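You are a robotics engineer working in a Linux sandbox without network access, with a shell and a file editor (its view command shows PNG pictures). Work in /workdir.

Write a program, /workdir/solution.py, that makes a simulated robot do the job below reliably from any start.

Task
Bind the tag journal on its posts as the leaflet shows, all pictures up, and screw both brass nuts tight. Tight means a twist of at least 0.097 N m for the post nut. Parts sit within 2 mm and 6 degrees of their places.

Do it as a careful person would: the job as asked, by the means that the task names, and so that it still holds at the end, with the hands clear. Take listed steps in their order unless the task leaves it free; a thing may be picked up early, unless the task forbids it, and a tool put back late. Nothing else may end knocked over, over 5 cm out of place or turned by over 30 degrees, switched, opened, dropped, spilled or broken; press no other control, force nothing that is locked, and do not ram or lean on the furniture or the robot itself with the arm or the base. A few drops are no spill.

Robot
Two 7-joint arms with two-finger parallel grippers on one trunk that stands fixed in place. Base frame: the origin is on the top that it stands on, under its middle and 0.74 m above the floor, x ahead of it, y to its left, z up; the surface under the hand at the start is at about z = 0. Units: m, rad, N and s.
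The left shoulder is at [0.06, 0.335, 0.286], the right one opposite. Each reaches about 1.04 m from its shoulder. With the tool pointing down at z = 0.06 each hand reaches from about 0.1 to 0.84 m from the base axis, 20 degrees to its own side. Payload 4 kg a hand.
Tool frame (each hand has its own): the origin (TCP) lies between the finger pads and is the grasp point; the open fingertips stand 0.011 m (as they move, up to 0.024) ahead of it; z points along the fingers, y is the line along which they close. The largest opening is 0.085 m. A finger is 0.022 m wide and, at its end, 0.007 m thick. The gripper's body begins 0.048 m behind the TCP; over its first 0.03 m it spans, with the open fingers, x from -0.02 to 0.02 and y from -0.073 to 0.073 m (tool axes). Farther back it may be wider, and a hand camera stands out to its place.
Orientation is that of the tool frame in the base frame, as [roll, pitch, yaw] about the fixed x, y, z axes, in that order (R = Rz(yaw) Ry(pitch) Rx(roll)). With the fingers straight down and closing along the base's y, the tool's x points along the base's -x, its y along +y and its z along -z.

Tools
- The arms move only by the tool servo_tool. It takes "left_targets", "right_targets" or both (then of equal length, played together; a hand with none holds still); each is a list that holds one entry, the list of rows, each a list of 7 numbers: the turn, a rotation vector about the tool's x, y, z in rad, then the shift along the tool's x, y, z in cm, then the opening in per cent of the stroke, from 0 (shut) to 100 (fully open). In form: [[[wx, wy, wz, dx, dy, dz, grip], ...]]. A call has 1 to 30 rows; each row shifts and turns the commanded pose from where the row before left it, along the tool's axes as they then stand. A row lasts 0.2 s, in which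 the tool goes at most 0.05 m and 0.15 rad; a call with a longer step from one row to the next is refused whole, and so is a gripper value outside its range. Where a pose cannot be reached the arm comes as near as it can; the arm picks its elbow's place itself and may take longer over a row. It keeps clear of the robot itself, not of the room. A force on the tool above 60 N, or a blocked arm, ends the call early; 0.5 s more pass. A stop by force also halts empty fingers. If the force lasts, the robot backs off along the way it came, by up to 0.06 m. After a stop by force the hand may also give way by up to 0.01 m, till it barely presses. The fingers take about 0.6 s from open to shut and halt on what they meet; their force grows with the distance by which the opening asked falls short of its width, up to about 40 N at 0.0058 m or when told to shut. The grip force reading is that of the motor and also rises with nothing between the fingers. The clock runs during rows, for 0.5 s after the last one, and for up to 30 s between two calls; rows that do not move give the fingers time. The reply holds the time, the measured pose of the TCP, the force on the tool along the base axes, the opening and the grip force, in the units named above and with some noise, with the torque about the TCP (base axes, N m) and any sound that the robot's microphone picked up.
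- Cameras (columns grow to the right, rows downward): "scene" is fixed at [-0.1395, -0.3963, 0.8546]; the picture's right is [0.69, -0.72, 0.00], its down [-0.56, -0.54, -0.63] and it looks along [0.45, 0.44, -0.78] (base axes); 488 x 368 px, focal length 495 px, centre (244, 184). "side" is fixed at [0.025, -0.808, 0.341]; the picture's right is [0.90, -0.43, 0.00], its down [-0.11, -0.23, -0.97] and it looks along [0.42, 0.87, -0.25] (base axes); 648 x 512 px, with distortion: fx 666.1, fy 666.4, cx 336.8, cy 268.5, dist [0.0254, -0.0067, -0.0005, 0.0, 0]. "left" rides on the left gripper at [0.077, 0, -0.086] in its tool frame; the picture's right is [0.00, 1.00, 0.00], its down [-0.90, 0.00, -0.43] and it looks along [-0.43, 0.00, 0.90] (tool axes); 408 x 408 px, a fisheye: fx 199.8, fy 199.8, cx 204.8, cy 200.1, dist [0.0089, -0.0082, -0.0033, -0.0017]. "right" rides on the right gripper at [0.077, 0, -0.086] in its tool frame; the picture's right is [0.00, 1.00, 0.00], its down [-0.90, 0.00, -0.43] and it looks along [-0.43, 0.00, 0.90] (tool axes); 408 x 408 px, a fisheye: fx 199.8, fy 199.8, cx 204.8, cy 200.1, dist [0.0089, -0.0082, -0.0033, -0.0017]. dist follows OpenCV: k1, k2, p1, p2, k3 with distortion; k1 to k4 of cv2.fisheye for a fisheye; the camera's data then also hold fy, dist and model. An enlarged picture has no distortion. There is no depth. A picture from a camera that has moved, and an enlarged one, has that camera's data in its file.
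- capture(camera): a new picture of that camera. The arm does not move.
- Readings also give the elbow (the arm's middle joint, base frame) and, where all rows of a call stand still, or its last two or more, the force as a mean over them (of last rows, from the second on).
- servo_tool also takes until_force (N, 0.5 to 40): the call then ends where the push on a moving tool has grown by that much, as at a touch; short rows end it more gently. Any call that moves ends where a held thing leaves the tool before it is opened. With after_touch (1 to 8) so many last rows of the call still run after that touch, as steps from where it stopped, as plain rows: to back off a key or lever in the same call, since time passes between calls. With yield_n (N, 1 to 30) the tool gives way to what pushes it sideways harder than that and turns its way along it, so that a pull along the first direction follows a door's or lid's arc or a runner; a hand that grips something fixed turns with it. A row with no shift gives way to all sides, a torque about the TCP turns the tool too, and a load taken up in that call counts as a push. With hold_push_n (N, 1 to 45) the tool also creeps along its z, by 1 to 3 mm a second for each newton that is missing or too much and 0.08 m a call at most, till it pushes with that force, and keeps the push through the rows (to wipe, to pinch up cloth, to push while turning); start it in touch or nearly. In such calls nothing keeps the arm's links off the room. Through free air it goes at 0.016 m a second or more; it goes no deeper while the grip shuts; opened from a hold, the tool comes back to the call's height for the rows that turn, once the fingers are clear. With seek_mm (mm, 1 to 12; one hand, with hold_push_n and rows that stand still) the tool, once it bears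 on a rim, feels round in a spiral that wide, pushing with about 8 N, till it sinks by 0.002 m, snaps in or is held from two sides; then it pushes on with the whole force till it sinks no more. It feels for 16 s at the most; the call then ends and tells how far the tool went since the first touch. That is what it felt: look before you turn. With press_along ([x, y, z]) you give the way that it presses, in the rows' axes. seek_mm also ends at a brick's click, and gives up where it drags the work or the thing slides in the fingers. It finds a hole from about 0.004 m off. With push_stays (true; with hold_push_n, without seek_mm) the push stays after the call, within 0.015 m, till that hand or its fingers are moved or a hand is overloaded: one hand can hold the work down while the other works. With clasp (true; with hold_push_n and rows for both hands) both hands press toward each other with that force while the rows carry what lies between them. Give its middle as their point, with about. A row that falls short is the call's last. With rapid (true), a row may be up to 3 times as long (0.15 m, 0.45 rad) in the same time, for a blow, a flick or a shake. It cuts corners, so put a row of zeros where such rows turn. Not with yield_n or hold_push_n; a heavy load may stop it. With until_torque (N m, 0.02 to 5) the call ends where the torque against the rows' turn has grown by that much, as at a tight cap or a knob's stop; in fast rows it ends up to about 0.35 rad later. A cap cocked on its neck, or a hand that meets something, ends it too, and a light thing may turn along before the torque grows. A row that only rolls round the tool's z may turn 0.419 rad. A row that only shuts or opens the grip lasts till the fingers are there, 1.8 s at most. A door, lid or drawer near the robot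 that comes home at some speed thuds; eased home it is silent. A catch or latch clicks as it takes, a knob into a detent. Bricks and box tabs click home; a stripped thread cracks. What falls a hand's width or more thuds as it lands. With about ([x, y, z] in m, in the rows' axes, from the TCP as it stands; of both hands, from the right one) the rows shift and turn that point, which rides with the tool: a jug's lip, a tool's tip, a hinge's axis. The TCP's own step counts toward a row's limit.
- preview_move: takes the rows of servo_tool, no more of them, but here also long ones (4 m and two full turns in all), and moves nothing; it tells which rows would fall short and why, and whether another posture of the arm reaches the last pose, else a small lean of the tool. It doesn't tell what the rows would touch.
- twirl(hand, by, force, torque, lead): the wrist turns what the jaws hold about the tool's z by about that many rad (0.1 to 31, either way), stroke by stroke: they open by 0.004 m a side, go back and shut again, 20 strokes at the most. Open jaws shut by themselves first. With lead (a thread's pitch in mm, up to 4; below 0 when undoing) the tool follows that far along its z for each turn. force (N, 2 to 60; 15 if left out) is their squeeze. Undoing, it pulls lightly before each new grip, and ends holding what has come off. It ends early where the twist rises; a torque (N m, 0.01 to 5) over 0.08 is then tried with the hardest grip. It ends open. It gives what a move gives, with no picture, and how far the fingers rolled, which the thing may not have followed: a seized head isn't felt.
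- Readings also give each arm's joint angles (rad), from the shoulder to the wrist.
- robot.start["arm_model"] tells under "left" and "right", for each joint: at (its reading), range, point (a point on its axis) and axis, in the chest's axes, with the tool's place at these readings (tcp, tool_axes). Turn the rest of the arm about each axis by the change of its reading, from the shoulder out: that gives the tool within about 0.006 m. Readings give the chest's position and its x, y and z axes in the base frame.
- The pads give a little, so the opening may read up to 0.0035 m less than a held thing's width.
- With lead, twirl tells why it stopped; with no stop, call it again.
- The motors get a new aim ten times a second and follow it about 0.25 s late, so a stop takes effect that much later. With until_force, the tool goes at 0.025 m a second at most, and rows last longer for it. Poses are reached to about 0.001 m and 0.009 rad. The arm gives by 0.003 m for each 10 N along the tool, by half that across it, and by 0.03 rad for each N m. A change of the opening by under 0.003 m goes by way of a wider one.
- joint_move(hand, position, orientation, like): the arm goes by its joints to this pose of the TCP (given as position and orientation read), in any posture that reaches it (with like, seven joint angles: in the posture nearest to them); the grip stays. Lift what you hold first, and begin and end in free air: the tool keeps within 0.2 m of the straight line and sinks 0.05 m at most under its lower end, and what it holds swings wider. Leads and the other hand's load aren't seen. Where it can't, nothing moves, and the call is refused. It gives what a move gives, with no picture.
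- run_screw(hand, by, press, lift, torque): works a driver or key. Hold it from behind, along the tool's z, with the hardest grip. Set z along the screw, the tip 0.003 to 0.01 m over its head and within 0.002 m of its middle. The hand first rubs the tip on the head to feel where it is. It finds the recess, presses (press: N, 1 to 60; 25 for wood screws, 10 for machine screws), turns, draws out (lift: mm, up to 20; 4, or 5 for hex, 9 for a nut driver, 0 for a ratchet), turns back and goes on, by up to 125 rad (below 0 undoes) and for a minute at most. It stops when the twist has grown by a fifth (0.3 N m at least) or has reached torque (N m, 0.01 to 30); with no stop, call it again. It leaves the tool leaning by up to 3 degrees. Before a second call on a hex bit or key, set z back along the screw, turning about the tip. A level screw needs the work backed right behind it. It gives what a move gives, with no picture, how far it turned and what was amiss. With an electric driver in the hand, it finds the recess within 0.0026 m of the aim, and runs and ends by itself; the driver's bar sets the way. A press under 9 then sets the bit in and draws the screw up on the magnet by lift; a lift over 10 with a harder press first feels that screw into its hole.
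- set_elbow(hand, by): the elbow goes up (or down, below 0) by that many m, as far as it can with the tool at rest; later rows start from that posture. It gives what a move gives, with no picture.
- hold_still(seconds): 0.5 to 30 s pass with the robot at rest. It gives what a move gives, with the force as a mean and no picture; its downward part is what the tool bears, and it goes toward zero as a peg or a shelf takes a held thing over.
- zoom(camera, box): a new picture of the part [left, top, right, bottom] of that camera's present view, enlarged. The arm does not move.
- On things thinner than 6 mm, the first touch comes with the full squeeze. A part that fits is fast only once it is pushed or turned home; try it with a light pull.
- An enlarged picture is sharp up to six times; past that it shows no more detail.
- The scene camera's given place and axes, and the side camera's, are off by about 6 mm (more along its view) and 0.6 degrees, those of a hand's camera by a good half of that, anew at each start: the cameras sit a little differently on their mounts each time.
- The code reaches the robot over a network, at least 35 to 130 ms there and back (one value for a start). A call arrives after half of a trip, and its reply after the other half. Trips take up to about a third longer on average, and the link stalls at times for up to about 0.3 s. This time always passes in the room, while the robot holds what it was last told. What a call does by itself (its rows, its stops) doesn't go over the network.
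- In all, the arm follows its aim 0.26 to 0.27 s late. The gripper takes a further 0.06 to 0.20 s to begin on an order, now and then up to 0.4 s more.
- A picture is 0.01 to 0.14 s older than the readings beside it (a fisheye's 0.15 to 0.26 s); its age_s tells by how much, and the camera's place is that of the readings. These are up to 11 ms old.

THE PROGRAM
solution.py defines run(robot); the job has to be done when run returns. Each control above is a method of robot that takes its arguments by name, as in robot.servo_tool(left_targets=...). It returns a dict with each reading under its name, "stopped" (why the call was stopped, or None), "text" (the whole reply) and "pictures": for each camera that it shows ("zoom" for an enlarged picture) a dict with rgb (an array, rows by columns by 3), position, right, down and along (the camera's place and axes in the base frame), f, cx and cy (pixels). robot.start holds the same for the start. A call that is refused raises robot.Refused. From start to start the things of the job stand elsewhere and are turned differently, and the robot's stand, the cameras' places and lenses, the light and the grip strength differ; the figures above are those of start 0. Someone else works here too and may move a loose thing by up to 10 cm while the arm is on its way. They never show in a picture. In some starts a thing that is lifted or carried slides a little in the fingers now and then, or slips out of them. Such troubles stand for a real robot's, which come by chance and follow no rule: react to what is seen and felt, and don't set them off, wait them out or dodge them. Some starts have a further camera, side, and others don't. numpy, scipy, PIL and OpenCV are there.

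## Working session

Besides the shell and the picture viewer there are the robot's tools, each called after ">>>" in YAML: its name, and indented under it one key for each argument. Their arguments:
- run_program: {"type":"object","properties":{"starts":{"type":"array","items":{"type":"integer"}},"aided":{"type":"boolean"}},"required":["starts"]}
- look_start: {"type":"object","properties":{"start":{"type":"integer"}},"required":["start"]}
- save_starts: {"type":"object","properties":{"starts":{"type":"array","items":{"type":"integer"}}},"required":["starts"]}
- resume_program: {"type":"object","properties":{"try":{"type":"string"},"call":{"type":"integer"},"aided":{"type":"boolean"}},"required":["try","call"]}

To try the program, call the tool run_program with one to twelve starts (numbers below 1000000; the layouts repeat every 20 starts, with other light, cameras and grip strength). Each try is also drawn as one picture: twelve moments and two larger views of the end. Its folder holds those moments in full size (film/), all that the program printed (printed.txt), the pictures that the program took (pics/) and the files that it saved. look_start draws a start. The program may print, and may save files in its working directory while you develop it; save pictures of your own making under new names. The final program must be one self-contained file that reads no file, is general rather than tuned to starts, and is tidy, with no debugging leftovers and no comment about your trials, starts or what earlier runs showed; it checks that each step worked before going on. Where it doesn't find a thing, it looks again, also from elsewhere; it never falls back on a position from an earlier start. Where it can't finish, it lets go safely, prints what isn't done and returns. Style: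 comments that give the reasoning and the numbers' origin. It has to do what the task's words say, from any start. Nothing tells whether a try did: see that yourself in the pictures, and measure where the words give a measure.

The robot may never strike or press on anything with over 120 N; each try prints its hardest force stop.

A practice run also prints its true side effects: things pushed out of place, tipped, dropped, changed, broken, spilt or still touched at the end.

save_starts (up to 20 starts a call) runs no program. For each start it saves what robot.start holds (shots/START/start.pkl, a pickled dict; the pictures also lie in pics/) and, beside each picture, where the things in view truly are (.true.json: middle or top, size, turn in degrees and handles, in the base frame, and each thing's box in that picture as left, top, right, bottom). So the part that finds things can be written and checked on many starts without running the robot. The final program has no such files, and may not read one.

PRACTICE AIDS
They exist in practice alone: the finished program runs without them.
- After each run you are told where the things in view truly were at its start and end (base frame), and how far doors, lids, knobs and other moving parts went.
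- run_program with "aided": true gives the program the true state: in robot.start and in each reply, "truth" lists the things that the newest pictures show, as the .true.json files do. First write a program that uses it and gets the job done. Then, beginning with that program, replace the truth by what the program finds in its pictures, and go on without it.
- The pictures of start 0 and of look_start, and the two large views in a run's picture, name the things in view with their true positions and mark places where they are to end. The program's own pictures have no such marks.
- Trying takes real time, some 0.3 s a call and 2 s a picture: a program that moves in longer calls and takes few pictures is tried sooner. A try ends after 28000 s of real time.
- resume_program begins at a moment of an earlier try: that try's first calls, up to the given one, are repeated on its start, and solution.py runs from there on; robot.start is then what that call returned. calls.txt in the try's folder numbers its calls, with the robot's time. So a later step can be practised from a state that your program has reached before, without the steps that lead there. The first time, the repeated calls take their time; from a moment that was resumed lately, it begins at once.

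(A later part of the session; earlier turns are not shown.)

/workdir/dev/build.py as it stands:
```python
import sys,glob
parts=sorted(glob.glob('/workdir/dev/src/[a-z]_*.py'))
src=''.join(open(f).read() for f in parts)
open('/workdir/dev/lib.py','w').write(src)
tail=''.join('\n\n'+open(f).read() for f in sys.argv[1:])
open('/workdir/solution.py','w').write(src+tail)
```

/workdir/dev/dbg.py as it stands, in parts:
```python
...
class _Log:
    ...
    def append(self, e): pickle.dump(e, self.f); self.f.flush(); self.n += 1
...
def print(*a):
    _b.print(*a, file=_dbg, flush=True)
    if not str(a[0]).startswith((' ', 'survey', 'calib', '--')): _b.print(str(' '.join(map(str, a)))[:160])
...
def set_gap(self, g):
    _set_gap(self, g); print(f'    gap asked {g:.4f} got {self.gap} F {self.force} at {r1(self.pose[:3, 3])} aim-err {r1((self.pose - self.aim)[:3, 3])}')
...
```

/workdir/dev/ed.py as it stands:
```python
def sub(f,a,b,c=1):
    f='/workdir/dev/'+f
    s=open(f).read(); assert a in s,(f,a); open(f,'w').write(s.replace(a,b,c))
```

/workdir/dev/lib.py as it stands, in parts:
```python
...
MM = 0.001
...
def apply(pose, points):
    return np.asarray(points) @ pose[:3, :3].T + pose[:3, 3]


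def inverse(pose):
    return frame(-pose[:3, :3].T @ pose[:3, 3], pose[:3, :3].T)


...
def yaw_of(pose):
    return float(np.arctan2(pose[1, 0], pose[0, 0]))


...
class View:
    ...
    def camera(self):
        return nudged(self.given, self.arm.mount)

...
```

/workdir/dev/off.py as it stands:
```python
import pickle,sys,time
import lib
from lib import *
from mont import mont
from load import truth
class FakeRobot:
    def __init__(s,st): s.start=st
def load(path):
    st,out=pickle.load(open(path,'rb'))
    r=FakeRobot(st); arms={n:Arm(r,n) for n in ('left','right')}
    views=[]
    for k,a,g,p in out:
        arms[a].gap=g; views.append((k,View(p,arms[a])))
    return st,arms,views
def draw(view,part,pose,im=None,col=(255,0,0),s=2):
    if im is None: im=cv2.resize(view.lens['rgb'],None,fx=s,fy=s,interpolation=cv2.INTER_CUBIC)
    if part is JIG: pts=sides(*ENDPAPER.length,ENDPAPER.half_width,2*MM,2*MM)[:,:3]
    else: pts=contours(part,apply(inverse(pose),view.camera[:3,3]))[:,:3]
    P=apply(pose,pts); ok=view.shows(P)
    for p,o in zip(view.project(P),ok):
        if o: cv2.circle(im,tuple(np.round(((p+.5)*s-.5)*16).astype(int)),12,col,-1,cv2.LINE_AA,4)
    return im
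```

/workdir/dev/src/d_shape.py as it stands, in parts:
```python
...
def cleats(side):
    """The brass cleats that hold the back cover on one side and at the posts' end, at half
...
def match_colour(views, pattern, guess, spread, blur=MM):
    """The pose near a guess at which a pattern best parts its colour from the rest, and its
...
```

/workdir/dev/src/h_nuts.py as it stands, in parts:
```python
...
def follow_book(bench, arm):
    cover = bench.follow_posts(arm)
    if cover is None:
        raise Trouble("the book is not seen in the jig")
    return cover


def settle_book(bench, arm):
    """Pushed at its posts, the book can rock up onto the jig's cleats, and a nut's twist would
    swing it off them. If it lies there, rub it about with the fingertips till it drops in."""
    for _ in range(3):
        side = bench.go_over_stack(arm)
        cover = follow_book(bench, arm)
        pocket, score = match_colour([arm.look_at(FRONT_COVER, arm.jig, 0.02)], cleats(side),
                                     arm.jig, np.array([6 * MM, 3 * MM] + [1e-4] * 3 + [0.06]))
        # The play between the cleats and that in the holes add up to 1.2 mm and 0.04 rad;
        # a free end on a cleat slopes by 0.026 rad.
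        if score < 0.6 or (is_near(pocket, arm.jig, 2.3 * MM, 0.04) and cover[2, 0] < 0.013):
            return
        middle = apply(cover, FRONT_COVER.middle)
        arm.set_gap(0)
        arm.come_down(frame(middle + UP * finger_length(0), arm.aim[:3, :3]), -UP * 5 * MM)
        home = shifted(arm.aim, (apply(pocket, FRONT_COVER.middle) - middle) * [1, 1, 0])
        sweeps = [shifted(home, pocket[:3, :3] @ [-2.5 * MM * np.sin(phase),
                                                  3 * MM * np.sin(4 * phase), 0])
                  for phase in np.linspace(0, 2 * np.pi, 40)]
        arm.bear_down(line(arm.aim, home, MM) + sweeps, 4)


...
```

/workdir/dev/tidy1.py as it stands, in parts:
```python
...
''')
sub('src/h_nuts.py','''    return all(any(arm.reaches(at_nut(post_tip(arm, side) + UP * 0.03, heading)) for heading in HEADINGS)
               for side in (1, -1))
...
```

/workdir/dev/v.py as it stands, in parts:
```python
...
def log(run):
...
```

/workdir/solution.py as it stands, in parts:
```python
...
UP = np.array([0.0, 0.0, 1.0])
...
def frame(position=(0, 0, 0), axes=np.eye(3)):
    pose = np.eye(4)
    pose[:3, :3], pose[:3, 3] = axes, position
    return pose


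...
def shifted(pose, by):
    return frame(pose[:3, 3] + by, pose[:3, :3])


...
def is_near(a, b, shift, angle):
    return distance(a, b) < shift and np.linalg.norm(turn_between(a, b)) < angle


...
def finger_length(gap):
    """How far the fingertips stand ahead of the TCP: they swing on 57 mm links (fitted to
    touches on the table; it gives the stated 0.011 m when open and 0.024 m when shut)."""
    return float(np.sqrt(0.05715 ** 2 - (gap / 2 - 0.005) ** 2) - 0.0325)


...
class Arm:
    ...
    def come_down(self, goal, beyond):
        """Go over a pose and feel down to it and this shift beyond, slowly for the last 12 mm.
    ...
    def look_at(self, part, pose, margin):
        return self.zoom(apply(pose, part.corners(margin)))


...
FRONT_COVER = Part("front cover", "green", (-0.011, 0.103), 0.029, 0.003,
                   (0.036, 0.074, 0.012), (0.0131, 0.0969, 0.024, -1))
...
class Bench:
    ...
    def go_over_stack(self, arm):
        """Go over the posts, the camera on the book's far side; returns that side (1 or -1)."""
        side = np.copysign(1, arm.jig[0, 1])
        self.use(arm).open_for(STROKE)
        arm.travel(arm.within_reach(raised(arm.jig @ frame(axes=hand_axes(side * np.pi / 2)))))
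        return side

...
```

```bash
cd /workdir/dev; cat > q11.py <<'EOF'
from v import *
for run in sys.argv[1:]:
    st,L=log(run)
    for k,e in enumerate(L):
        if e['kind']!='cleats': continue
        g=e['guess']; v=e['view']; side=np.sign(apply(inverse(g),v.camera[:3,3])[1])
        out=[]
        for sx,sy,bl in ((6,3,1),(6,3,.7),(10,4,1),(10,4,.7),(12,5,1)):
            p,s=match_colour([v],cleats(side),g,np.array([sx*MM,sy*MM]+[1e-4]*3+[0.06]),bl*MM)
            d=inverse(p)@g; out.append(f'{s:.2f} ({d[0,3]*1e3:5.1f},{d[1,3]*1e3:5.1f},{np.degrees(yaw_of(d)):4.1f})')
        print(run[4:],k,' | '.join(out),flush=True)
    del L
EOF
timeout 500 python3 q11.py 037_start119 037_start85 037_start114
```

```text
start119 50 0.74 ( -0.0, -1.3,-0.4) | 0.84 ( -0.0, -1.3,-0.3) | 0.74 ( -0.0, -1.4,-0.4) | 0.84 ( -0.0, -1.4,-0.3) | 0.74 ( -0.0, -1.4,-0.4)
start119 52 0.75 (  5.6, -0.2,-0.5) | 0.85 (  5.6, -0.2,-0.5) | 0.75 (  5.6, -0.2,-0.5) | 0.85 (  5.6, -0.2,-0.5) | 0.75 (  5.6, -0.2,-0.5)
start119 54 0.74 (  1.1, -1.4, 0.1) | 0.85 (  1.1, -1.4, 0.2) | 0.74 (  1.1, -1.4, 0.1) | 0.85 (  1.1, -1.4, 0.2) | 0.74 (  1.1, -1.4, 0.1)
start119 57 0.75 (  2.7, -2.1,-3.7) | 0.86 (  2.7, -2.1,-3.7) | 0.75 (  2.7, -2.1,-3.7) | 0.86 (  2.7, -2.1,-3.7) | 0.75 (  2.7, -2.1,-3.7)
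start119 59 0.75 (  3.5, -0.4,-0.6) | 0.86 (  3.5, -0.4,-0.6) | 0.75 (  3.5, -0.5,-0.6) | 0.86 (  3.5, -0.4,-0.6) | 0.75 (  3.5, -0.5,-0.6)
start119 61 0.74 (  0.6, -0.6,-0.1) | 0.84 (  0.6, -0.6,-0.0) | 0.74 (  0.6, -0.6,-0.1) | 0.84 (  0.6, -0.6,-0.0) | 0.74 (  0.6, -0.6,-0.0)
start119 63 0.71 (  8.6, -1.7, 5.1) | 0.80 (  8.6, -1.7, 5.2) | 0.71 (  8.6, -1.7, 5.2) | 0.80 (  8.6, -1.7, 5.2) | 0.71 (  8.6, -1.7, 5.2)
start119 65 0.73 (  4.5, -1.0, 2.5) | 0.84 (  4.5, -1.0, 2.5) | 0.73 (  4.5, -1.0, 2.5) | 0.84 (  4.5, -1.0, 2.5) | 0.73 (  4.5, -1.0, 2.5)
start119 67 0.74 (  3.7, -0.6, 0.3) | 0.84 (  3.7, -0.6, 0.4) | 0.74 (  3.7, -0.6, 0.3) | 0.84 (  3.7, -0.6, 0.4) | 0.74 (  3.7, -0.6, 0.4)
start119 69 0.72 ( -1.2, -4.8, 2.6) | 0.82 ( -1.2, -4.9, 2.6) | 0.72 ( -1.2, -4.9, 2.6) | 0.82 ( -1.2, -4.9, 2.6) | 0.72 ( -1.2, -4.9, 2.6)
start119 71 0.47 ( -3.4, -2.2, 0.7) | 0.53 ( -3.4, -2.1, 0.7) | 0.47 ( -3.4, -2.2, 0.7) | 0.53 ( -3.4, -2.2, 0.7) | 0.47 ( -3.4, -2.2, 0.7)
start85 50 0.69 (  0.5,  0.2, 0.7) | 0.81 (  0.5,  0.2, 0.8) | 0.69 (  0.5,  0.2, 0.7) | 0.81 (  0.5,  0.2, 0.8) | 0.69 (  0.5,  0.2, 0.7)
start85 52 0.66 ( -1.2, -5.4, 3.2) | 0.76 ( -1.3, -5.5, 3.2) | 0.66 ( -1.2, -5.5, 3.2) | 0.76 ( -1.2, -5.5, 3.2) | 0.66 ( -1.2, -5.5, 3.2)
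start85 54 0.44 ( -3.4, -2.1, 1.0) | 0.51 ( -3.4, -2.1, 1.0) | 0.44 ( -3.4, -2.2, 1.0) | 0.51 ( -3.4, -2.2, 1.0) | 0.44 ( -3.4, -2.2, 1.1)
start85 56 0.48 ( -4.1, -3.5, 1.6) | 0.56 ( -4.1, -3.5, 1.7) | 0.48 ( -4.1, -3.6, 1.7) | 0.56 ( -4.1, -3.6, 1.7) | 0.48 ( -4.1, -3.6, 1.7)
start85 58 0.71 (  1.5, -3.1,-1.7) | 0.82 (  1.5, -3.1,-1.7) | 0.71 (  1.5, -3.1,-1.6) | 0.82 (  1.5, -3.1,-1.6) | 0.71 (  1.5, -3.1,-1.6)
start85 60 0.69 (  0.0, -0.4, 0.1) | 0.81 (  0.0, -0.4, 0.1) | 0.69 (  0.0, -0.4, 0.1) | 0.81 (  0.0, -0.4, 0.1) | 0.69 (  0.0, -0.4, 0.1)
start85 62 0.71 (  6.1, -0.0,-0.3) | 0.83 (  6.1, -0.0,-0.2) | 0.71 (  6.1, -0.0,-0.3) | 0.83 (  6.1, -0.0,-0.3) | 0.71 (  6.1, -0.0,-0.3)
start85 64 0.70 (  0.1, -1.6,-0.0) | 0.81 (  0.1, -1.6, 0.1) | 0.70 (  0.1, -1.6,-0.0) | 0.81 (  0.1, -1.6, 0.1) | 0.70 (  0.1, -1.6,-0.0)
start114 48 0.70 (  1.6, -1.5, 0.0) | 0.82 (  1.6, -1.5, 0.0) | 0.70 (  1.6, -1.5, 0.0) | 0.82 (  1.6, -1.5, 0.0) | 0.70 (  1.6, -1.5, 0.0)
start114 51 0.68 (  0.4, -6.2, 2.9) | 0.79 (  0.4, -6.2, 2.9) | 0.68 (  0.4, -6.2, 2.9) | 0.79 (  0.4, -6.2, 2.9) | 0.68 (  0.4, -6.2, 2.9)
start114 53 0.67 ( -1.6, -4.5, 2.5) | 0.78 ( -1.6, -4.5, 2.6) | 0.67 ( -1.6, -4.5, 2.5) | 0.78 ( -1.6, -4.5, 2.6) | 0.67 ( -1.6, -4.5, 2.6)
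start114 55 0.68 ( -0.5, -5.0, 3.0) | 0.79 ( -0.5, -5.0, 3.0) | 0.68 ( -0.5, -5.0, 3.0) | 0.79 ( -0.5, -5.0, 3.0) | 0.68 ( -0.5, -5.0, 3.0)
start114 57 0.70 (  1.8, -4.4, 3.0) | 0.82 (  1.8, -4.4, 3.0) | 0.70 (  1.8, -4.4, 3.0) | 0.82 (  1.8, -4.4, 3.0) | 0.70 (  1.8, -4.4, 3.0)
start114 59 0.69 (  0.3, -3.0, 2.1) | 0.80 (  0.3, -3.1, 2.2) | 0.69 (  0.4, -3.0, 2.1) | 0.80 (  0.3, -3.1, 2.2) | 0.69 (  0.4, -3.1, 2.2)
start114 61 0.69 (  0.1, -1.0, 1.1) | 0.80 (  0.2, -1.0, 1.1) | 0.69 (  0.1, -1.0, 1.1) | 0.80 (  0.2, -1.0, 1.1) | 0.69 (  0.1, -1.0, 1.1)
start114 63 0.70 (  1.4, -1.0, 0.3) | 0.82 (  1.3, -1.0, 0.4) | 0.70 (  1.4, -1.0, 0.3) | 0.82 (  1.3, -1.0, 0.4) | 0.70 (  1.4, -1.0, 0.3)
start114 65 0.69 (  1.6, -0.2, 0.1) | 0.81 (  1.6, -0.3, 0.2) | 0.69 (  1.6, -0.3, 0.1) | 0.81 (  1.6, -0.3, 0.2) | 0.69 (  1.6, -0.3, 0.1)
```

```bash
cd /workdir/dev; cp -r src src_bak_037; cat > /tmp/e.py <<'EOF'
from ed import sub
sub('src/h_nuts.py', '''    for _ in range(3):
        side = bench.go_over_stack(arm)
        cover = follow_book(bench, arm)
        pocket, score = match_colour([arm.look_at(FRONT_COVER, arm.jig, 0.02)], cleats(side),
                                     arm.jig, np.array([6 * MM, 3 * MM] + [1e-4] * 3 + [0.06]))
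        # The play between the cleats and that in the holes add up to 1.2 mm and 0.04 rad;
        # a free end on a cleat slopes by 0.026 rad.
        if score < 0.6 or (is_near(pocket, arm.jig, 2.3 * MM, 0.04) and cover[2, 0] < 0.013):
            return
        middle = apply(cover, FRONT_COVER.middle)
        arm.set_gap(0)
        arm.come_down(frame(middle + UP * finger_length(0), arm.aim[:3, :3]), -UP * 5 * MM)
        home = shifted(arm.aim, (apply(pocket, FRONT_COVER.middle) - middle) * [1, 1, 0])
''', '''    pocket = None
    for _ in range(4):
        side = bench.go_over_stack(arm)
        cover = follow_book(bench, arm)
        seen, score = match_colour([arm.look_at(FRONT_COVER, arm.jig, 0.02)], cleats(side),
                                   arm.jig, np.array([6 * MM, 3 * MM] + [1e-4] * 3 + [0.06]))
        if score > 0.57:         # with a cleat hidden under the book, the match stays below 0.5
            pocket = seen
        # The play between the cleats and that in the holes add up to 1.2 mm and 0.04 rad;
        # a free end on a cleat slopes by 0.026 rad.
        if pocket is None or (is_near(pocket, arm.jig, 2.3 * MM, 0.04) and cover[2, 0] < 0.013):
            return
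        middle = apply(cover, FRONT_COVER.middle)
        arm.set_gap(0)
        arm.come_down(frame(middle + UP * finger_length(0), arm.aim[:3, :3]), -UP * 5 * MM)
        # The fingertips slip on the cover, so they go half as far again as the book has to.
        home = shifted(arm.aim, (apply(pocket, FRONT_COVER.middle) - middle) * [1.5, 1.5, 0])
''')
EOF
PYTHONPATH=. python3 /tmp/e.py && python3 build.py dbg.py && awk 'length>100 {print FILENAME":"FNR}' src/*.py; tail -3 ../solution.py | cut -c1-100; grep -c t_unseat ../solution.py; df -h /workdir | tail -1
```

```text
    pickle.dump(robot.start, LOG.f)
    try: _run(robot)
    finally: [print('  diff', k, np.mean(d, axis=0).round(2), np.std(d, axis=0).round(2), abs(d - np
0
/dev/vda        252G   11G   71G  13% /
```

>>> run_program:
  starts: [121,122,123,124,125,126,127,128,129,130,131,132]

```text
start 121: the program ran to its end; ended at 2073 s after 679 calls; force stops 0; side effects: none; picture: runs/038_start121/film.png
truly, at the start (base frame, m): page block middle [0.22, 0.302, 0.019], turned -89.0 degrees; spacer strip middle [0.22, -0.068, 0.018], turned -90.0 degrees; page block middle [0.342, 0.448, 0.019], turned -89.0 degrees; spacer strip middle [0.22, -0.114, 0.018], turned -90.0 degrees; page block middle [0.218, 0.446, 0.019], turned -89.0 degrees; spacer strip middle [0.22, -0.16, 0.018], turned -90.0 degrees; page block middle [0.344, 0.304, 0.019], turned -89.0 degrees; spacer strip middle [0.22, -0.206, 0.018], turned -90.0 degrees; front cover middle [0.342, -0.115, 0.018], turned -90.0 degrees; leather strip middle [0.22, -0.252, 0.018], turned -90.0 degrees; post nut middle [0.139, -0.038, 0.007], turned 65.0 degrees; post nut middle [0.391, -0.269, 0.015], turned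 -173.0 degrees; leaflet middle [0.535, 0.108, 0.133], turned -89.0 degrees; back cover middle [0.245, 0.095, 0.048], turned -90.0 degrees; page board middle [0.281, 0.375, 0.008], turned -89.0 degrees; spacer board middle [0.28, -0.16, 0.008], turned -90.0 degrees
truly, at the end (base frame, m): page block middle [0.248, 0.091, 0.032], turned -90.0 degrees; spacer strip middle [0.249, 0.141, 0.048], turned -89.0 degrees; page block middle [0.249, 0.091, 0.039], turned -89.0 degrees; spacer strip middle [0.249, 0.14, 0.034], turned -90.0 degrees; page block middle [0.249, 0.091, 0.046], turned -89.0 degrees; spacer strip middle [0.249, 0.141, 0.041], turned -89.0 degrees; page block middle [0.249, 0.091, 0.053], turned -89.0 degrees; spacer strip middle [0.249, 0.141, 0.055], turned -90.0 degrees; front cover middle [0.249, 0.095, 0.058], turned -90.0 degrees; leather strip middle [0.248, 0.141, 0.061], turned -90.0 degrees; post nut middle [0.23, 0.141, 0.069], turned 102.0 degrees; post nut middle [0.267, 0.14, 0.069], turned -19.0 degrees; page board middle [0.281, 0.375, 0.008], turned -89.0 degrees; fabric ink pot middle [0.6, -0.665, 0.028], turned -100.0 degrees
Trouble (screw on the second nut): there is no room for the fingers
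Trouble (screw on the second nut): there is no room for the fingers
The journal is bound and both nuts are tight.

start 122: the program ran to its end; ended at 2253 s after 929 calls; force stops 0; side effects: none; picture: runs/038_start122/film.png
truly, at the start (base frame, m): page block middle [0.214, 0.242, 0.019], turned -92.0 degrees; spacer strip middle [0.221, -0.101, 0.018], turned -88.0 degrees; page block middle [0.342, 0.382, 0.019], turned -92.0 degrees; spacer strip middle [0.222, -0.147, 0.018], turned -88.0 degrees; page block middle [0.218, 0.386, 0.019], turned -92.0 degrees; spacer strip middle [0.224, -0.193, 0.018], turned -88.0 degrees; page block middle [0.338, 0.238, 0.019], turned -92.0 degrees; spacer strip middle [0.225, -0.239, 0.018], turned -88.0 degrees; front cover middle [0.344, -0.144, 0.018], turned -88.0 degrees; leather strip middle [0.227, -0.285, 0.018], turned -88.0 degrees; post nut middle [0.553, -0.282, 0.007], turned -144.0 degrees; post nut middle [0.332, -0.237, 0.015], turned 56.0 degrees; leaflet middle [0.559, 0.024, 0.133], turned -90.0 degrees; spacer board middle [0.284, -0.191, 0.008], turned -88.0 degrees; page board middle [0.278, 0.313, 0.008], turned -92.0 degrees; back cover middle [0.245, 0.045, 0.048], turned -90.0 degrees
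truly, at the end (base frame, m): page block middle [0.246, 0.04, 0.032], turned -90.0 degrees; spacer strip middle [0.246, 0.09, 0.041], turned -90.0 degrees; page block middle [0.246, 0.041, 0.039], turned -90.0 degrees; spacer strip middle [0.246, 0.09, 0.034], turned -90.0 degrees; page block middle [0.246, 0.041, 0.046], turned -90.0 degrees; spacer strip middle [0.246, 0.09, 0.048], turned -90.0 degrees; page block middle [0.246, 0.041, 0.053], turned -90.0 degrees; spacer strip middle [0.246, 0.09, 0.055], turned -90.0 degrees; front cover middle [0.246, 0.045, 0.058], turned -91.0 degrees; leather strip middle [0.246, 0.091, 0.061], turned -90.0 degrees; post nut middle [0.635, -0.299, 0.007], turned -112.0 degrees; post nut middle [0.264, 0.09, 0.069], turned 163.0 degrees; page board middle [0.278, 0.313, 0.008], turned -92.0 degrees; fabric ink pot middle [0.6, -0.715, 0.028], turned -100.0 degrees
Trouble (screw on the first nut): the right arm stopped: stopped in row 11 (right hand): the held thing left the tool; the commanded pose is now the measured on
Trouble (screw on the second nut): no loose nut was found within reach
Trouble (screw on the second nut): no loose nut was found within reach
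Trouble (screw on the second nut): no loose nut was found within reach
Trouble (screw on the second nut): no loose nut was found within reach
Trouble (screw on the second nut): no loose nut was found within reach
Trouble (screw on the second nut): no loose nut was found within reach
Trouble (screw on the second nut): no loose nut was found within reach
Trouble (screw on the second nut): no loose nut was found within reach
Not done: screw on the second nut; tighten the first nut again

start 123: the program ran to its end; ended at 1364 s after 451 calls; force stops 0; side effects: none; picture: runs/038_start123/film.png
truly, at the start (base frame, m): page block middle [0.221, 0.406, 0.019], turned -88.0 degrees; spacer strip middle [0.218, 0.044, 0.018], turned -93.0 degrees; page block middle [0.339, 0.555, 0.019], turned -88.0 degrees; spacer strip middle [0.216, -0.002, 0.018], turned -93.0 degrees; page block middle [0.215, 0.55, 0.019], turned -88.0 degrees; spacer strip middle [0.214, -0.048, 0.018], turned -93.0 degrees; page block middle [0.345, 0.411, 0.019], turned -88.0 degrees; spacer strip middle [0.212, -0.094, 0.018], turned -93.0 degrees; front cover middle [0.338, -0.009, 0.018], turned -93.0 degrees; leather strip middle [0.21, -0.14, 0.018], turned -93.0 degrees; post nut middle [0.412, 0.251, 0.007], turned -124.0 degrees; post nut middle [0.327, -0.227, 0.01], turned -11.0 degrees; spacer board middle [0.274, -0.051, 0.008], turned -93.0 degrees; page board middle [0.28, 0.481, 0.008], turned -88.0 degrees; back cover middle [0.245, 0.195, 0.048], turned -90.0 degrees; binding jig middle [0.245, 0.195, 0.014], turned -90.0 degrees
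truly, at the end (base frame, m): page block middle [0.247, 0.189, 0.032], turned -89.0 degrees; spacer strip middle [0.246, 0.238, 0.034], turned -89.0 degrees; page block middle [0.247, 0.189, 0.039], turned -89.0 degrees; spacer strip middle [0.246, 0.238, 0.041], turned -89.0 degrees; page block middle [0.247, 0.189, 0.046], turned -89.0 degrees; spacer strip middle [0.246, 0.238, 0.055], turned -89.0 degrees; page block middle [0.247, 0.189, 0.053], turned -89.0 degrees; spacer strip middle [0.246, 0.239, 0.048], turned -89.0 degrees; front cover middle [0.247, 0.192, 0.058], turned -89.0 degrees; leather strip middle [0.246, 0.238, 0.061], turned -90.0 degrees; post nut middle [0.227, 0.238, 0.069], turned -109.0 degrees; post nut middle [0.264, 0.239, 0.07], turned -129.0 degrees; page board middle [0.28, 0.481, 0.008], turned -88.0 degrees; leaflet middle [0.553, 0.305, 0.133], turned -91.0 degrees; fabric ink pot middle [0.6, -0.565, 0.028], turned -100.0 degrees; printing block middle [0.58, -0.675, 0.013], turned -82.0 degrees
Trouble (step 8, the orange page block): the orange page block does not lie on the stack
The journal is bound and both nuts are tight.

start 124: the program ran to its end; ended at 2000 s after 707 calls; force stops 0; side effects: none; picture: runs/038_start124/film.png
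truly, at the start (base frame, m): page block middle [0.26, 0.157, 0.019], turned -88.0 degrees; spacer strip middle [0.268, -0.176, 0.018], turned -90.0 degrees; page block middle [0.38, 0.306, 0.019], turned -88.0 degrees; spacer strip middle [0.268, -0.222, 0.018], turned -90.0 degrees; page block middle [0.256, 0.301, 0.019], turned -88.0 degrees; spacer strip middle [0.268, -0.268, 0.018], turned -90.0 degrees; page block middle [0.384, 0.162, 0.019], turned -88.0 degrees; spacer strip middle [0.268, -0.314, 0.018], turned -90.0 degrees; front cover middle [0.39, -0.223, 0.018], turned -90.0 degrees; leather strip middle [0.268, -0.36, 0.018], turned -90.0 degrees; post nut middle [0.199, -0.359, 0.015], turned -2.0 degrees; post nut middle [0.38, -0.114, 0.007], turned -72.0 degrees; leaflet middle [0.601, 0.077, 0.133], turned -87.0 degrees; back cover middle [0.295, -0.005, 0.048], turned -90.0 degrees; binding jig middle [0.295, -0.005, 0.014], turned -90.0 degrees; page board middle [0.32, 0.232, 0.008], turned -88.0 degrees
truly, at the end (base frame, m): page block middle [0.295, -0.011, 0.032], turned -92.0 degrees; spacer strip middle [0.297, 0.039, 0.034], turned -92.0 degrees; page block middle [0.296, -0.01, 0.039], turned -92.0 degrees; spacer strip middle [0.297, 0.039, 0.041], turned -91.0 degrees; page block middle [0.296, -0.01, 0.046], turned -92.0 degrees; spacer strip middle [0.297, 0.039, 0.048], turned -92.0 degrees; page block middle [0.296, -0.01, 0.053], turned -92.0 degrees; spacer strip middle [0.297, 0.039, 0.055], turned -92.0 degrees; front cover middle [0.296, -0.007, 0.058], turned -91.0 degrees; leather strip middle [0.297, 0.039, 0.061], turned -92.0 degrees; post nut middle [0.316, 0.038, 0.069], turned -1.0 degrees; post nut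 middle [0.279, 0.039, 0.069], turned 102.0 degrees; spacer board middle [0.328, -0.268, 0.008], turned -90.0 degrees; page board middle [0.32, 0.232, 0.008], turned -88.0 degrees
Trouble (step 8, the orange page block): the left arm stopped: stopped in row 10 (left hand): the held thing left the tool; the commanded pose is now the measur
Trouble (step 10, the front cover): the left arm stopped: stopped in row 8 (left hand): the held thing left the tool; the commanded pose is now the measured one
Trouble (screw on the first nut): the left arm stopped: stopped in row 8 (left hand): the held thing left the tool; the commanded pose is now the measured one
Trouble (screw on the second nut): no loose nut was found within reach
The journal is bound and both nuts are tight.

start 125: the program ran to its end; ended at 1321 s after 438 calls; force stops 0; side effects: none; picture: runs/038_start125/film.png
truly, at the start (base frame, m): page block middle [0.262, 0.275, 0.019], turned -91.0 degrees; spacer strip middle [0.27, -0.068, 0.018], turned -90.0 degrees; page block middle [0.389, 0.417, 0.019], turned -91.0 degrees; spacer strip middle [0.27, -0.114, 0.018], turned -90.0 degrees; page block middle [0.265, 0.419, 0.019], turned -91.0 degrees; spacer strip middle [0.27, -0.16, 0.018], turned -90.0 degrees; page block middle [0.386, 0.273, 0.019], turned -91.0 degrees; spacer strip middle [0.27, -0.206, 0.018], turned -90.0 degrees; front cover middle [0.392, -0.115, 0.018], turned -90.0 degrees; leather strip middle [0.27, -0.252, 0.018], turned -90.0 degrees; post nut middle [0.192, -0.258, 0.007], turned -97.0 degrees; post nut middle [0.359, -0.247, 0.015], turned 157.0 degrees; leaflet middle [0.596, 0.163, 0.133], turned -90.0 degrees; spacer board middle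 [0.33, -0.16, 0.008], turned -90.0 degrees; page board middle [0.326, 0.346, 0.008], turned -91.0 degrees; back cover middle [0.295, 0.095, 0.048], turned -90.0 degrees
truly, at the end (base frame, m): page block middle [0.297, 0.091, 0.032], turned -92.0 degrees; spacer strip middle [0.299, 0.14, 0.034], turned -92.0 degrees; page block middle [0.297, 0.091, 0.039], turned -92.0 degrees; spacer strip middle [0.299, 0.14, 0.041], turned -92.0 degrees; page block middle [0.297, 0.091, 0.046], turned -92.0 degrees; spacer strip middle [0.299, 0.14, 0.048], turned -92.0 degrees; page block middle [0.297, 0.091, 0.053], turned -92.0 degrees; spacer strip middle [0.299, 0.14, 0.055], turned -92.0 degrees; front cover middle [0.297, 0.094, 0.058], turned -92.0 degrees; leather strip middle [0.299, 0.14, 0.061], turned -93.0 degrees; post nut middle [0.28, 0.141, 0.069], turned 34.0 degrees; post nut middle [0.317, 0.14, 0.069], turned -108.0 degrees; page board middle [0.326, 0.346, 0.008], turned -91.0 degrees
The journal is bound and both nuts are tight.

start 126: the program ran to its end; ended at 1376 s after 451 calls; force stops 0; side effects: none; picture: runs/038_start126/film.png
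truly, at the start (base frame, m): page block middle [0.266, 0.291, 0.019], turned -89.0 degrees; spacer strip middle [0.271, -0.074, 0.018], turned -91.0 degrees; page block middle [0.389, 0.436, 0.019], turned -89.0 degrees; spacer strip middle [0.271, -0.12, 0.018], turned -91.0 degrees; page block middle [0.265, 0.435, 0.019], turned -89.0 degrees; spacer strip middle [0.27, -0.166, 0.018], turned -91.0 degrees; page block middle [0.39, 0.292, 0.019], turned -89.0 degrees; spacer strip middle [0.27, -0.212, 0.018], turned -91.0 degrees; front cover middle [0.393, -0.122, 0.018], turned -91.0 degrees; leather strip middle [0.269, -0.258, 0.018], turned -91.0 degrees; post nut middle [0.202, 0.12, 0.007], turned 62.0 degrees; post nut middle [0.213, -0.284, 0.015], turned -179.0 degrees; leaflet middle [0.601, 0.113, 0.133], turned -91.0 degrees; page board middle [0.328, 0.364, 0.008], turned -89.0 degrees; spacer board middle [0.33, -0.166, 0.008], turned -91.0 degrees; back cover middle [0.295, 0.095, 0.048], turned -90.0 degrees
truly, at the end (base frame, m): page block middle [0.299, 0.09, 0.032], turned -90.0 degrees; spacer strip middle [0.299, 0.139, 0.034], turned -90.0 degrees; page block middle [0.299, 0.09, 0.039], turned -90.0 degrees; spacer strip middle [0.299, 0.139, 0.041], turned -90.0 degrees; page block middle [0.299, 0.09, 0.046], turned -90.0 degrees; spacer strip middle [0.299, 0.139, 0.048], turned -90.0 degrees; page block middle [0.299, 0.09, 0.053], turned -91.0 degrees; spacer strip middle [0.299, 0.139, 0.055], turned -91.0 degrees; front cover middle [0.298, 0.093, 0.058], turned -91.0 degrees; leather strip middle [0.299, 0.139, 0.061], turned -91.0 degrees; post nut middle [0.281, 0.139, 0.069], turned -131.0 degrees; post nut middle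 [0.318, 0.139, 0.069], turned -59.0 degrees; page board middle [0.328, 0.364, 0.008], turned -89.0 degrees
The journal is bound and both nuts are tight.

start 127: the program ran to its end; ended at 1518 s after 499 calls; force stops 0; side effects: none; picture: runs/038_start127/film.png
truly, at the start (base frame, m): page block middle [0.222, 0.261, 0.019], turned -90.0 degrees; spacer strip middle [0.217, -0.044, 0.018], turned -91.0 degrees; page block middle [0.346, 0.404, 0.019], turned -90.0 degrees; spacer strip middle [0.216, -0.09, 0.018], turned -91.0 degrees; page block middle [0.222, 0.405, 0.019], turned -90.0 degrees; spacer strip middle [0.216, -0.136, 0.018], turned -91.0 degrees; page block middle [0.346, 0.26, 0.019], turned -90.0 degrees; spacer strip middle [0.215, -0.182, 0.018], turned -91.0 degrees; front cover middle [0.338, -0.092, 0.018], turned -91.0 degrees; leather strip middle [0.215, -0.228, 0.018], turned -91.0 degrees; post nut middle [0.136, 0.036, 0.007], turned 117.0 degrees; post nut middle [0.389, -0.035, 0.015], turned 90.0 degrees; leaflet middle [0.554, 0.126, 0.133], turned -91.0 degrees; spacer board middle [0.276, -0.137, 0.008], turned -91.0 degrees; page board middle [0.284, 0.333, 0.008], turned -90.0 degrees; back cover middle [0.245, 0.095, 0.048], turned -90.0 degrees
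truly, at the end (base frame, m): page block middle [0.248, 0.093, 0.032], turned -93.0 degrees; spacer strip middle [0.251, 0.143, 0.041], turned -93.0 degrees; page block middle [0.248, 0.093, 0.039], turned -93.0 degrees; spacer strip middle [0.251, 0.143, 0.034], turned -93.0 degrees; page block middle [0.248, 0.094, 0.046], turned -92.0 degrees; spacer strip middle [0.25, 0.143, 0.048], turned -92.0 degrees; page block middle [0.248, 0.094, 0.053], turned -92.0 degrees; spacer strip middle [0.251, 0.143, 0.055], turned -92.0 degrees; front cover middle [0.249, 0.097, 0.058], turned -92.0 degrees; leather strip middle [0.251, 0.143, 0.061], turned -93.0 degrees; post nut middle [0.232, 0.143, 0.069], turned -175.0 degrees; post nut middle [0.269, 0.142, 0.069], turned -175.0 degrees; page board middle [0.284, 0.333, 0.008], turned -90.0 degrees; fabric ink pot middle [0.6, -0.665, 0.028], turned -100.0 degrees
Trouble (step 2, the pink page block): the pink page block was not found within reach
Trouble (step 2, the pink page block): the pink page block does not lie on the stack
The journal is bound and both nuts are tight.

start 128: the program ran to its end; ended at 1803 s after 637 calls; force stops 0; side effects: none; picture: runs/038_start128/film.png
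truly, at the start (base frame, m): page block middle [0.266, 0.175, 0.019], turned -89.0 degrees; spacer strip middle [0.27, -0.168, 0.018], turned -90.0 degrees; page block middle [0.389, 0.32, 0.019], turned -89.0 degrees; spacer strip middle [0.27, -0.214, 0.018], turned -90.0 degrees; page block middle [0.265, 0.319, 0.019], turned -89.0 degrees; spacer strip middle [0.27, -0.26, 0.018], turned -90.0 degrees; page block middle [0.39, 0.176, 0.019], turned -89.0 degrees; spacer strip middle [0.27, -0.306, 0.018], turned -90.0 degrees; front cover middle [0.392, -0.215, 0.018], turned -90.0 degrees; leather strip middle [0.27, -0.352, 0.018], turned -90.0 degrees; post nut middle [0.49, -0.393, 0.007], turned 138.0 degrees; post nut middle [0.318, -0.469, 0.01], turned -34.0 degrees; leaflet middle [0.594, 0.053, 0.133], turned -89.0 degrees; back cover middle [0.295, -0.005, 0.048], turned -90.0 degrees; binding jig middle [0.295, -0.005, 0.014], turned -90.0 degrees; spacer board middle [0.33, -0.26, 0.008], turned -90.0 degrees
truly, at the end (base frame, m): page block middle [0.294, -0.008, 0.032], turned -90.0 degrees; spacer strip middle [0.294, 0.041, 0.034], turned -90.0 degrees; page block middle [0.294, -0.008, 0.039], turned -90.0 degrees; spacer strip middle [0.294, 0.041, 0.041], turned -90.0 degrees; page block middle [0.294, -0.008, 0.046], turned -90.0 degrees; spacer strip middle [0.294, 0.041, 0.048], turned -90.0 degrees; page block middle [0.294, -0.008, 0.053], turned -90.0 degrees; spacer strip middle [0.294, 0.041, 0.055], turned -90.0 degrees; front cover middle [0.294, -0.004, 0.058], turned -90.0 degrees; leather strip middle [0.294, 0.042, 0.061], turned -90.0 degrees; post nut middle [0.276, 0.041, 0.069], turned 121.0 degrees; post nut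 middle [0.313, 0.041, 0.069], turned 124.0 degrees; spacer board middle [0.33, -0.26, 0.008], turned -90.0 degrees; page board middle [0.328, 0.248, 0.008], turned -89.0 degrees
Trouble (step 9, the spacer strip): the left arm stopped: stopped in row 22 (left hand): the held thing left the tool; the commanded pose is now the measured on
Trouble (step 11, the leather strip): the right arm stopped: stopped in row 18 (right hand): the held thing left the tool; the commanded pose is now the measure
Trouble (screw on the second nut): no loose nut was found within reach
The journal is bound and both nuts are tight.

start 129: the program ran to its end; ended at 1608 s after 545 calls; force stops 0; side effects: none; picture: runs/038_start129/film.png
truly, at the start (base frame, m): page block middle [0.222, 0.188, 0.019], turned -86.0 degrees; spacer strip middle [0.225, -0.169, 0.018], turned -93.0 degrees; page block middle [0.336, 0.34, 0.019], turned -86.0 degrees; spacer strip middle [0.223, -0.215, 0.018], turned -93.0 degrees; page block middle [0.213, 0.332, 0.019], turned -86.0 degrees; spacer strip middle [0.221, -0.261, 0.018], turned -93.0 degrees; page block middle [0.346, 0.196, 0.019], turned -86.0 degrees; spacer strip middle [0.219, -0.307, 0.018], turned -93.0 degrees; front cover middle [0.345, -0.221, 0.018], turned -93.0 degrees; leather strip middle [0.217, -0.352, 0.018], turned -93.0 degrees; post nut middle [0.406, 0.011, 0.007], turned 58.0 degrees; post nut middle [0.396, -0.297, 0.015], turned 50.0 degrees; leaflet middle [0.537, -0.077, 0.133], turned -90.0 degrees; back cover middle [0.245, -0.005, 0.048], turned -90.0 degrees; spacer board middle [0.281, -0.263, 0.008], turned -93.0 degrees; binding jig middle [0.245, -0.005, 0.014],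 turned -90.0 degrees
truly, at the end (base frame, m): page block middle [0.245, -0.007, 0.032], turned -91.0 degrees; spacer strip middle [0.246, 0.042, 0.034], turned -91.0 degrees; page block middle [0.245, -0.007, 0.039], turned -91.0 degrees; spacer strip middle [0.246, 0.042, 0.041], turned -90.0 degrees; page block middle [0.245, -0.007, 0.046], turned -90.0 degrees; spacer strip middle [0.246, 0.042, 0.048], turned -90.0 degrees; page block middle [0.245, -0.007, 0.053], turned -91.0 degrees; spacer strip middle [0.246, 0.043, 0.055], turned -90.0 degrees; front cover middle [0.245, -0.004, 0.058], turned -91.0 degrees; leather strip middle [0.246, 0.043, 0.061], turned -90.0 degrees; post nut middle [0.264, 0.042, 0.069], turned -109.0 degrees; post nut middle [0.227, 0.042, 0.069], turned 79.0 degrees; page board middle [0.279, 0.265, 0.008], turned -86.0 degrees; spacer board middle [0.281, -0.263, 0.008], turned -93.0 degrees
Trouble (screw on the first nut): the left arm stopped: stopped in row 25 (left hand): the held thing left the tool; the commanded pose is now the measured one
Trouble (screw on the second nut): the fingers missed
The journal is bound and both nuts are tight.

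start 130: the program ran to its end; ended at 1374 s after 452 calls; force stops 0; side effects: none; picture: runs/038_start130/film.png
truly, at the start (base frame, m): page block middle [0.217, 0.247, 0.019], turned -85.0 degrees; spacer strip middle [0.22, -0.118, 0.018], turned -90.0 degrees; page block middle [0.329, 0.401, 0.019], turned -85.0 degrees; spacer strip middle [0.22, -0.164, 0.018], turned -90.0 degrees; page block middle [0.205, 0.391, 0.019], turned -85.0 degrees; spacer strip middle [0.22, -0.21, 0.018], turned -90.0 degrees; page block middle [0.341, 0.258, 0.019], turned -85.0 degrees; spacer strip middle [0.22, -0.256, 0.018], turned -90.0 degrees; front cover middle [0.342, -0.165, 0.018], turned -90.0 degrees; leather strip middle [0.22, -0.302, 0.018], turned -90.0 degrees; post nut middle [0.123, -0.222, 0.007], turned 148.0 degrees; post nut middle [0.204, -0.065, 0.007], turned -18.0 degrees; leaflet middle [0.548, 0.003, 0.133], turned -92.0 degrees; spacer board middle [0.28, -0.21, 0.008], turned -90.0 degrees; back cover middle [0.245, 0.045, 0.048], turned -90.0 degrees; binding jig middle [0.245, 0.045, 0.014], turned -90.0 degrees
truly, at the end (base frame, m): page block middle [0.248, 0.04, 0.032], turned -92.0 degrees; spacer strip middle [0.249, 0.09, 0.034], turned -92.0 degrees; page block middle [0.247, 0.041, 0.039], turned -92.0 degrees; spacer strip middle [0.249, 0.09, 0.041], turned -92.0 degrees; page block middle [0.248, 0.04, 0.046], turned -92.0 degrees; spacer strip middle [0.249, 0.09, 0.048], turned -92.0 degrees; page block middle [0.247, 0.04, 0.053], turned -92.0 degrees; spacer strip middle [0.249, 0.09, 0.055], turned -92.0 degrees; front cover middle [0.247, 0.044, 0.058], turned -92.0 degrees; leather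 strip middle [0.249, 0.09, 0.061], turned -92.0 degrees; post nut middle [0.268, 0.089, 0.069], turned 180.0 degrees; post nut middle [0.231, 0.091, 0.069], turned 100.0 degrees; page board middle [0.273, 0.325, 0.008], turned -85.0 degrees; spacer board middle [0.28, -0.21, 0.008], turned -90.0 degrees; fabric ink pot middle [0.6, -0.715, 0.028], turned -100.0 degrees
The journal is bound and both nuts are tight.

start 131: the program ran to its end; ended at 1497 s after 527 calls; force stops 0; side effects: none; picture: runs/038_start131/film.png
truly, at the start (base frame, m): page block middle [0.218, 0.327, 0.019], turned -90.0 degrees; spacer strip middle [0.22, -0.018, 0.018], turned -90.0 degrees; page block middle [0.342, 0.471, 0.019], turned -90.0 degrees; spacer strip middle [0.22, -0.064, 0.018], turned -90.0 degrees; page block middle [0.218, 0.471, 0.019], turned -90.0 degrees; spacer strip middle [0.22, -0.11, 0.018], turned -90.0 degrees; page block middle [0.342, 0.327, 0.019], turned -90.0 degrees; spacer strip middle [0.22, -0.156, 0.018], turned -90.0 degrees; front cover middle [0.342, -0.065, 0.018], turned -90.0 degrees; leather strip middle [0.22, -0.202, 0.018], turned -90.0 degrees; post nut middle [0.437, -0.123, 0.007], turned -101.0 degrees; post nut middle [0.507, -0.208, 0.007], turned -18.0 degrees; leaflet middle [0.547, 0.131, 0.133], turned -86.0 degrees; spacer board middle [0.28, -0.11, 0.008], turned -90.0 degrees; back cover middle [0.245, 0.145, 0.048], turned -90.0 degrees; binding jig middle [0.245, 0.145, 0.014], turned -90.0 degrees
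truly, at the end (base frame, m): page block middle [0.247, 0.141, 0.032], turned -89.0 degrees; spacer strip middle [0.246, 0.191, 0.055], turned -90.0 degrees; page block middle [0.247, 0.141, 0.039], turned -90.0 degrees; spacer strip middle [0.247, 0.191, 0.048], turned -90.0 degrees; page block middle [0.247, 0.141, 0.046], turned -90.0 degrees; spacer strip middle [0.247, 0.191, 0.041], turned -90.0 degrees; page block middle [0.247, 0.141, 0.053], turned -90.0 degrees; spacer strip middle [0.247, 0.191, 0.034], turned -90.0 degrees; front cover middle [0.246, 0.145, 0.058], turned -90.0 degrees; leather strip middle [0.246, 0.191, 0.061], turned -90.0 degrees; post nut middle [0.228, 0.191, 0.069], turned -23.0 degrees; post nut middle [0.265, 0.191, 0.069], turned 76.0 degrees; page board middle [0.28, 0.4, 0.008], turned -90.0 degrees; fabric ink pot middle [0.6, -0.615, 0.028], turned -100.0 degrees
Trouble (step 6, the blue page block): the left arm stopped: stopped in row 11 (left hand): the held thing left the tool; the commanded pose is now the measured
Trouble (step 10, the front cover): the left arm stopped: stopped in row 12 (left hand): the held thing left the tool; the commanded pose is now the measured on
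The journal is bound and both nuts are tight.

start 132: the program ran to its end; ended at 1400 s after 466 calls; force stops 0; side effects: none; picture: runs/038_start132/film.png
truly, at the start (base frame, m): page block middle [0.268, 0.227, 0.019], turned -91.0 degrees; spacer strip middle [0.27, -0.118, 0.018], turned -90.0 degrees; page block middle [0.395, 0.368, 0.019], turned -91.0 degrees; spacer strip middle [0.27, -0.164, 0.018], turned -90.0 degrees; page block middle [0.271, 0.371, 0.019], turned -91.0 degrees; spacer strip middle [0.27, -0.21, 0.018], turned -90.0 degrees; page block middle [0.392, 0.224, 0.019], turned -91.0 degrees; spacer strip middle [0.27, -0.256, 0.018], turned -90.0 degrees; front cover middle [0.392, -0.165, 0.018], turned -90.0 degrees; leather strip middle [0.27, -0.302, 0.018], turned -90.0 degrees; post nut middle [0.452, -0.004, 0.007], turned 170.0 degrees; post nut middle [0.458, -0.102, 0.015], turned 162.0 degrees; spacer board middle [0.33, -0.21, 0.008], turned -90.0 degrees; page board middle [0.331, 0.298, 0.008], turned -91.0 degrees; back cover middle [0.295, 0.045, 0.048], turned -90.0 degrees; leaflet middle [0.596, 0.01, 0.133], turned -92.0 degrees
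truly, at the end (base frame, m): page block middle [0.296, 0.041, 0.032], turned -90.0 degrees; spacer strip middle [0.295, 0.09, 0.034], turned -89.0 degrees; page block middle [0.296, 0.04, 0.039], turned -90.0 degrees; spacer strip middle [0.295, 0.09, 0.041], turned -90.0 degrees; page block middle [0.296, 0.04, 0.046], turned -90.0 degrees; spacer strip middle [0.295, 0.09, 0.048], turned -90.0 degrees; page block middle [0.295, 0.04, 0.053], turned -90.0 degrees; spacer strip middle [0.295, 0.09, 0.055], turned -90.0 degrees; front cover middle [0.295, 0.044, 0.058], turned -90.0 degrees; leather strip middle [0.295, 0.09, 0.061], turned -90.0 degrees; post nut middle [0.277, 0.09, 0.069], turned -53.0 degrees; post nut middle [0.314, 0.09, 0.069], turned -105.0 degrees; page board middle [0.331, 0.298, 0.008], turned -91.0 degrees; spacer board middle [0.33, -0.21, 0.008], turned -90.0 degrees
Trouble (step 2, the pink page block): the right arm stopped: stopped in row 8 (right hand): the held thing left the tool; the commanded pose is now the measure
The journal is bound and both nuts are tight.
```

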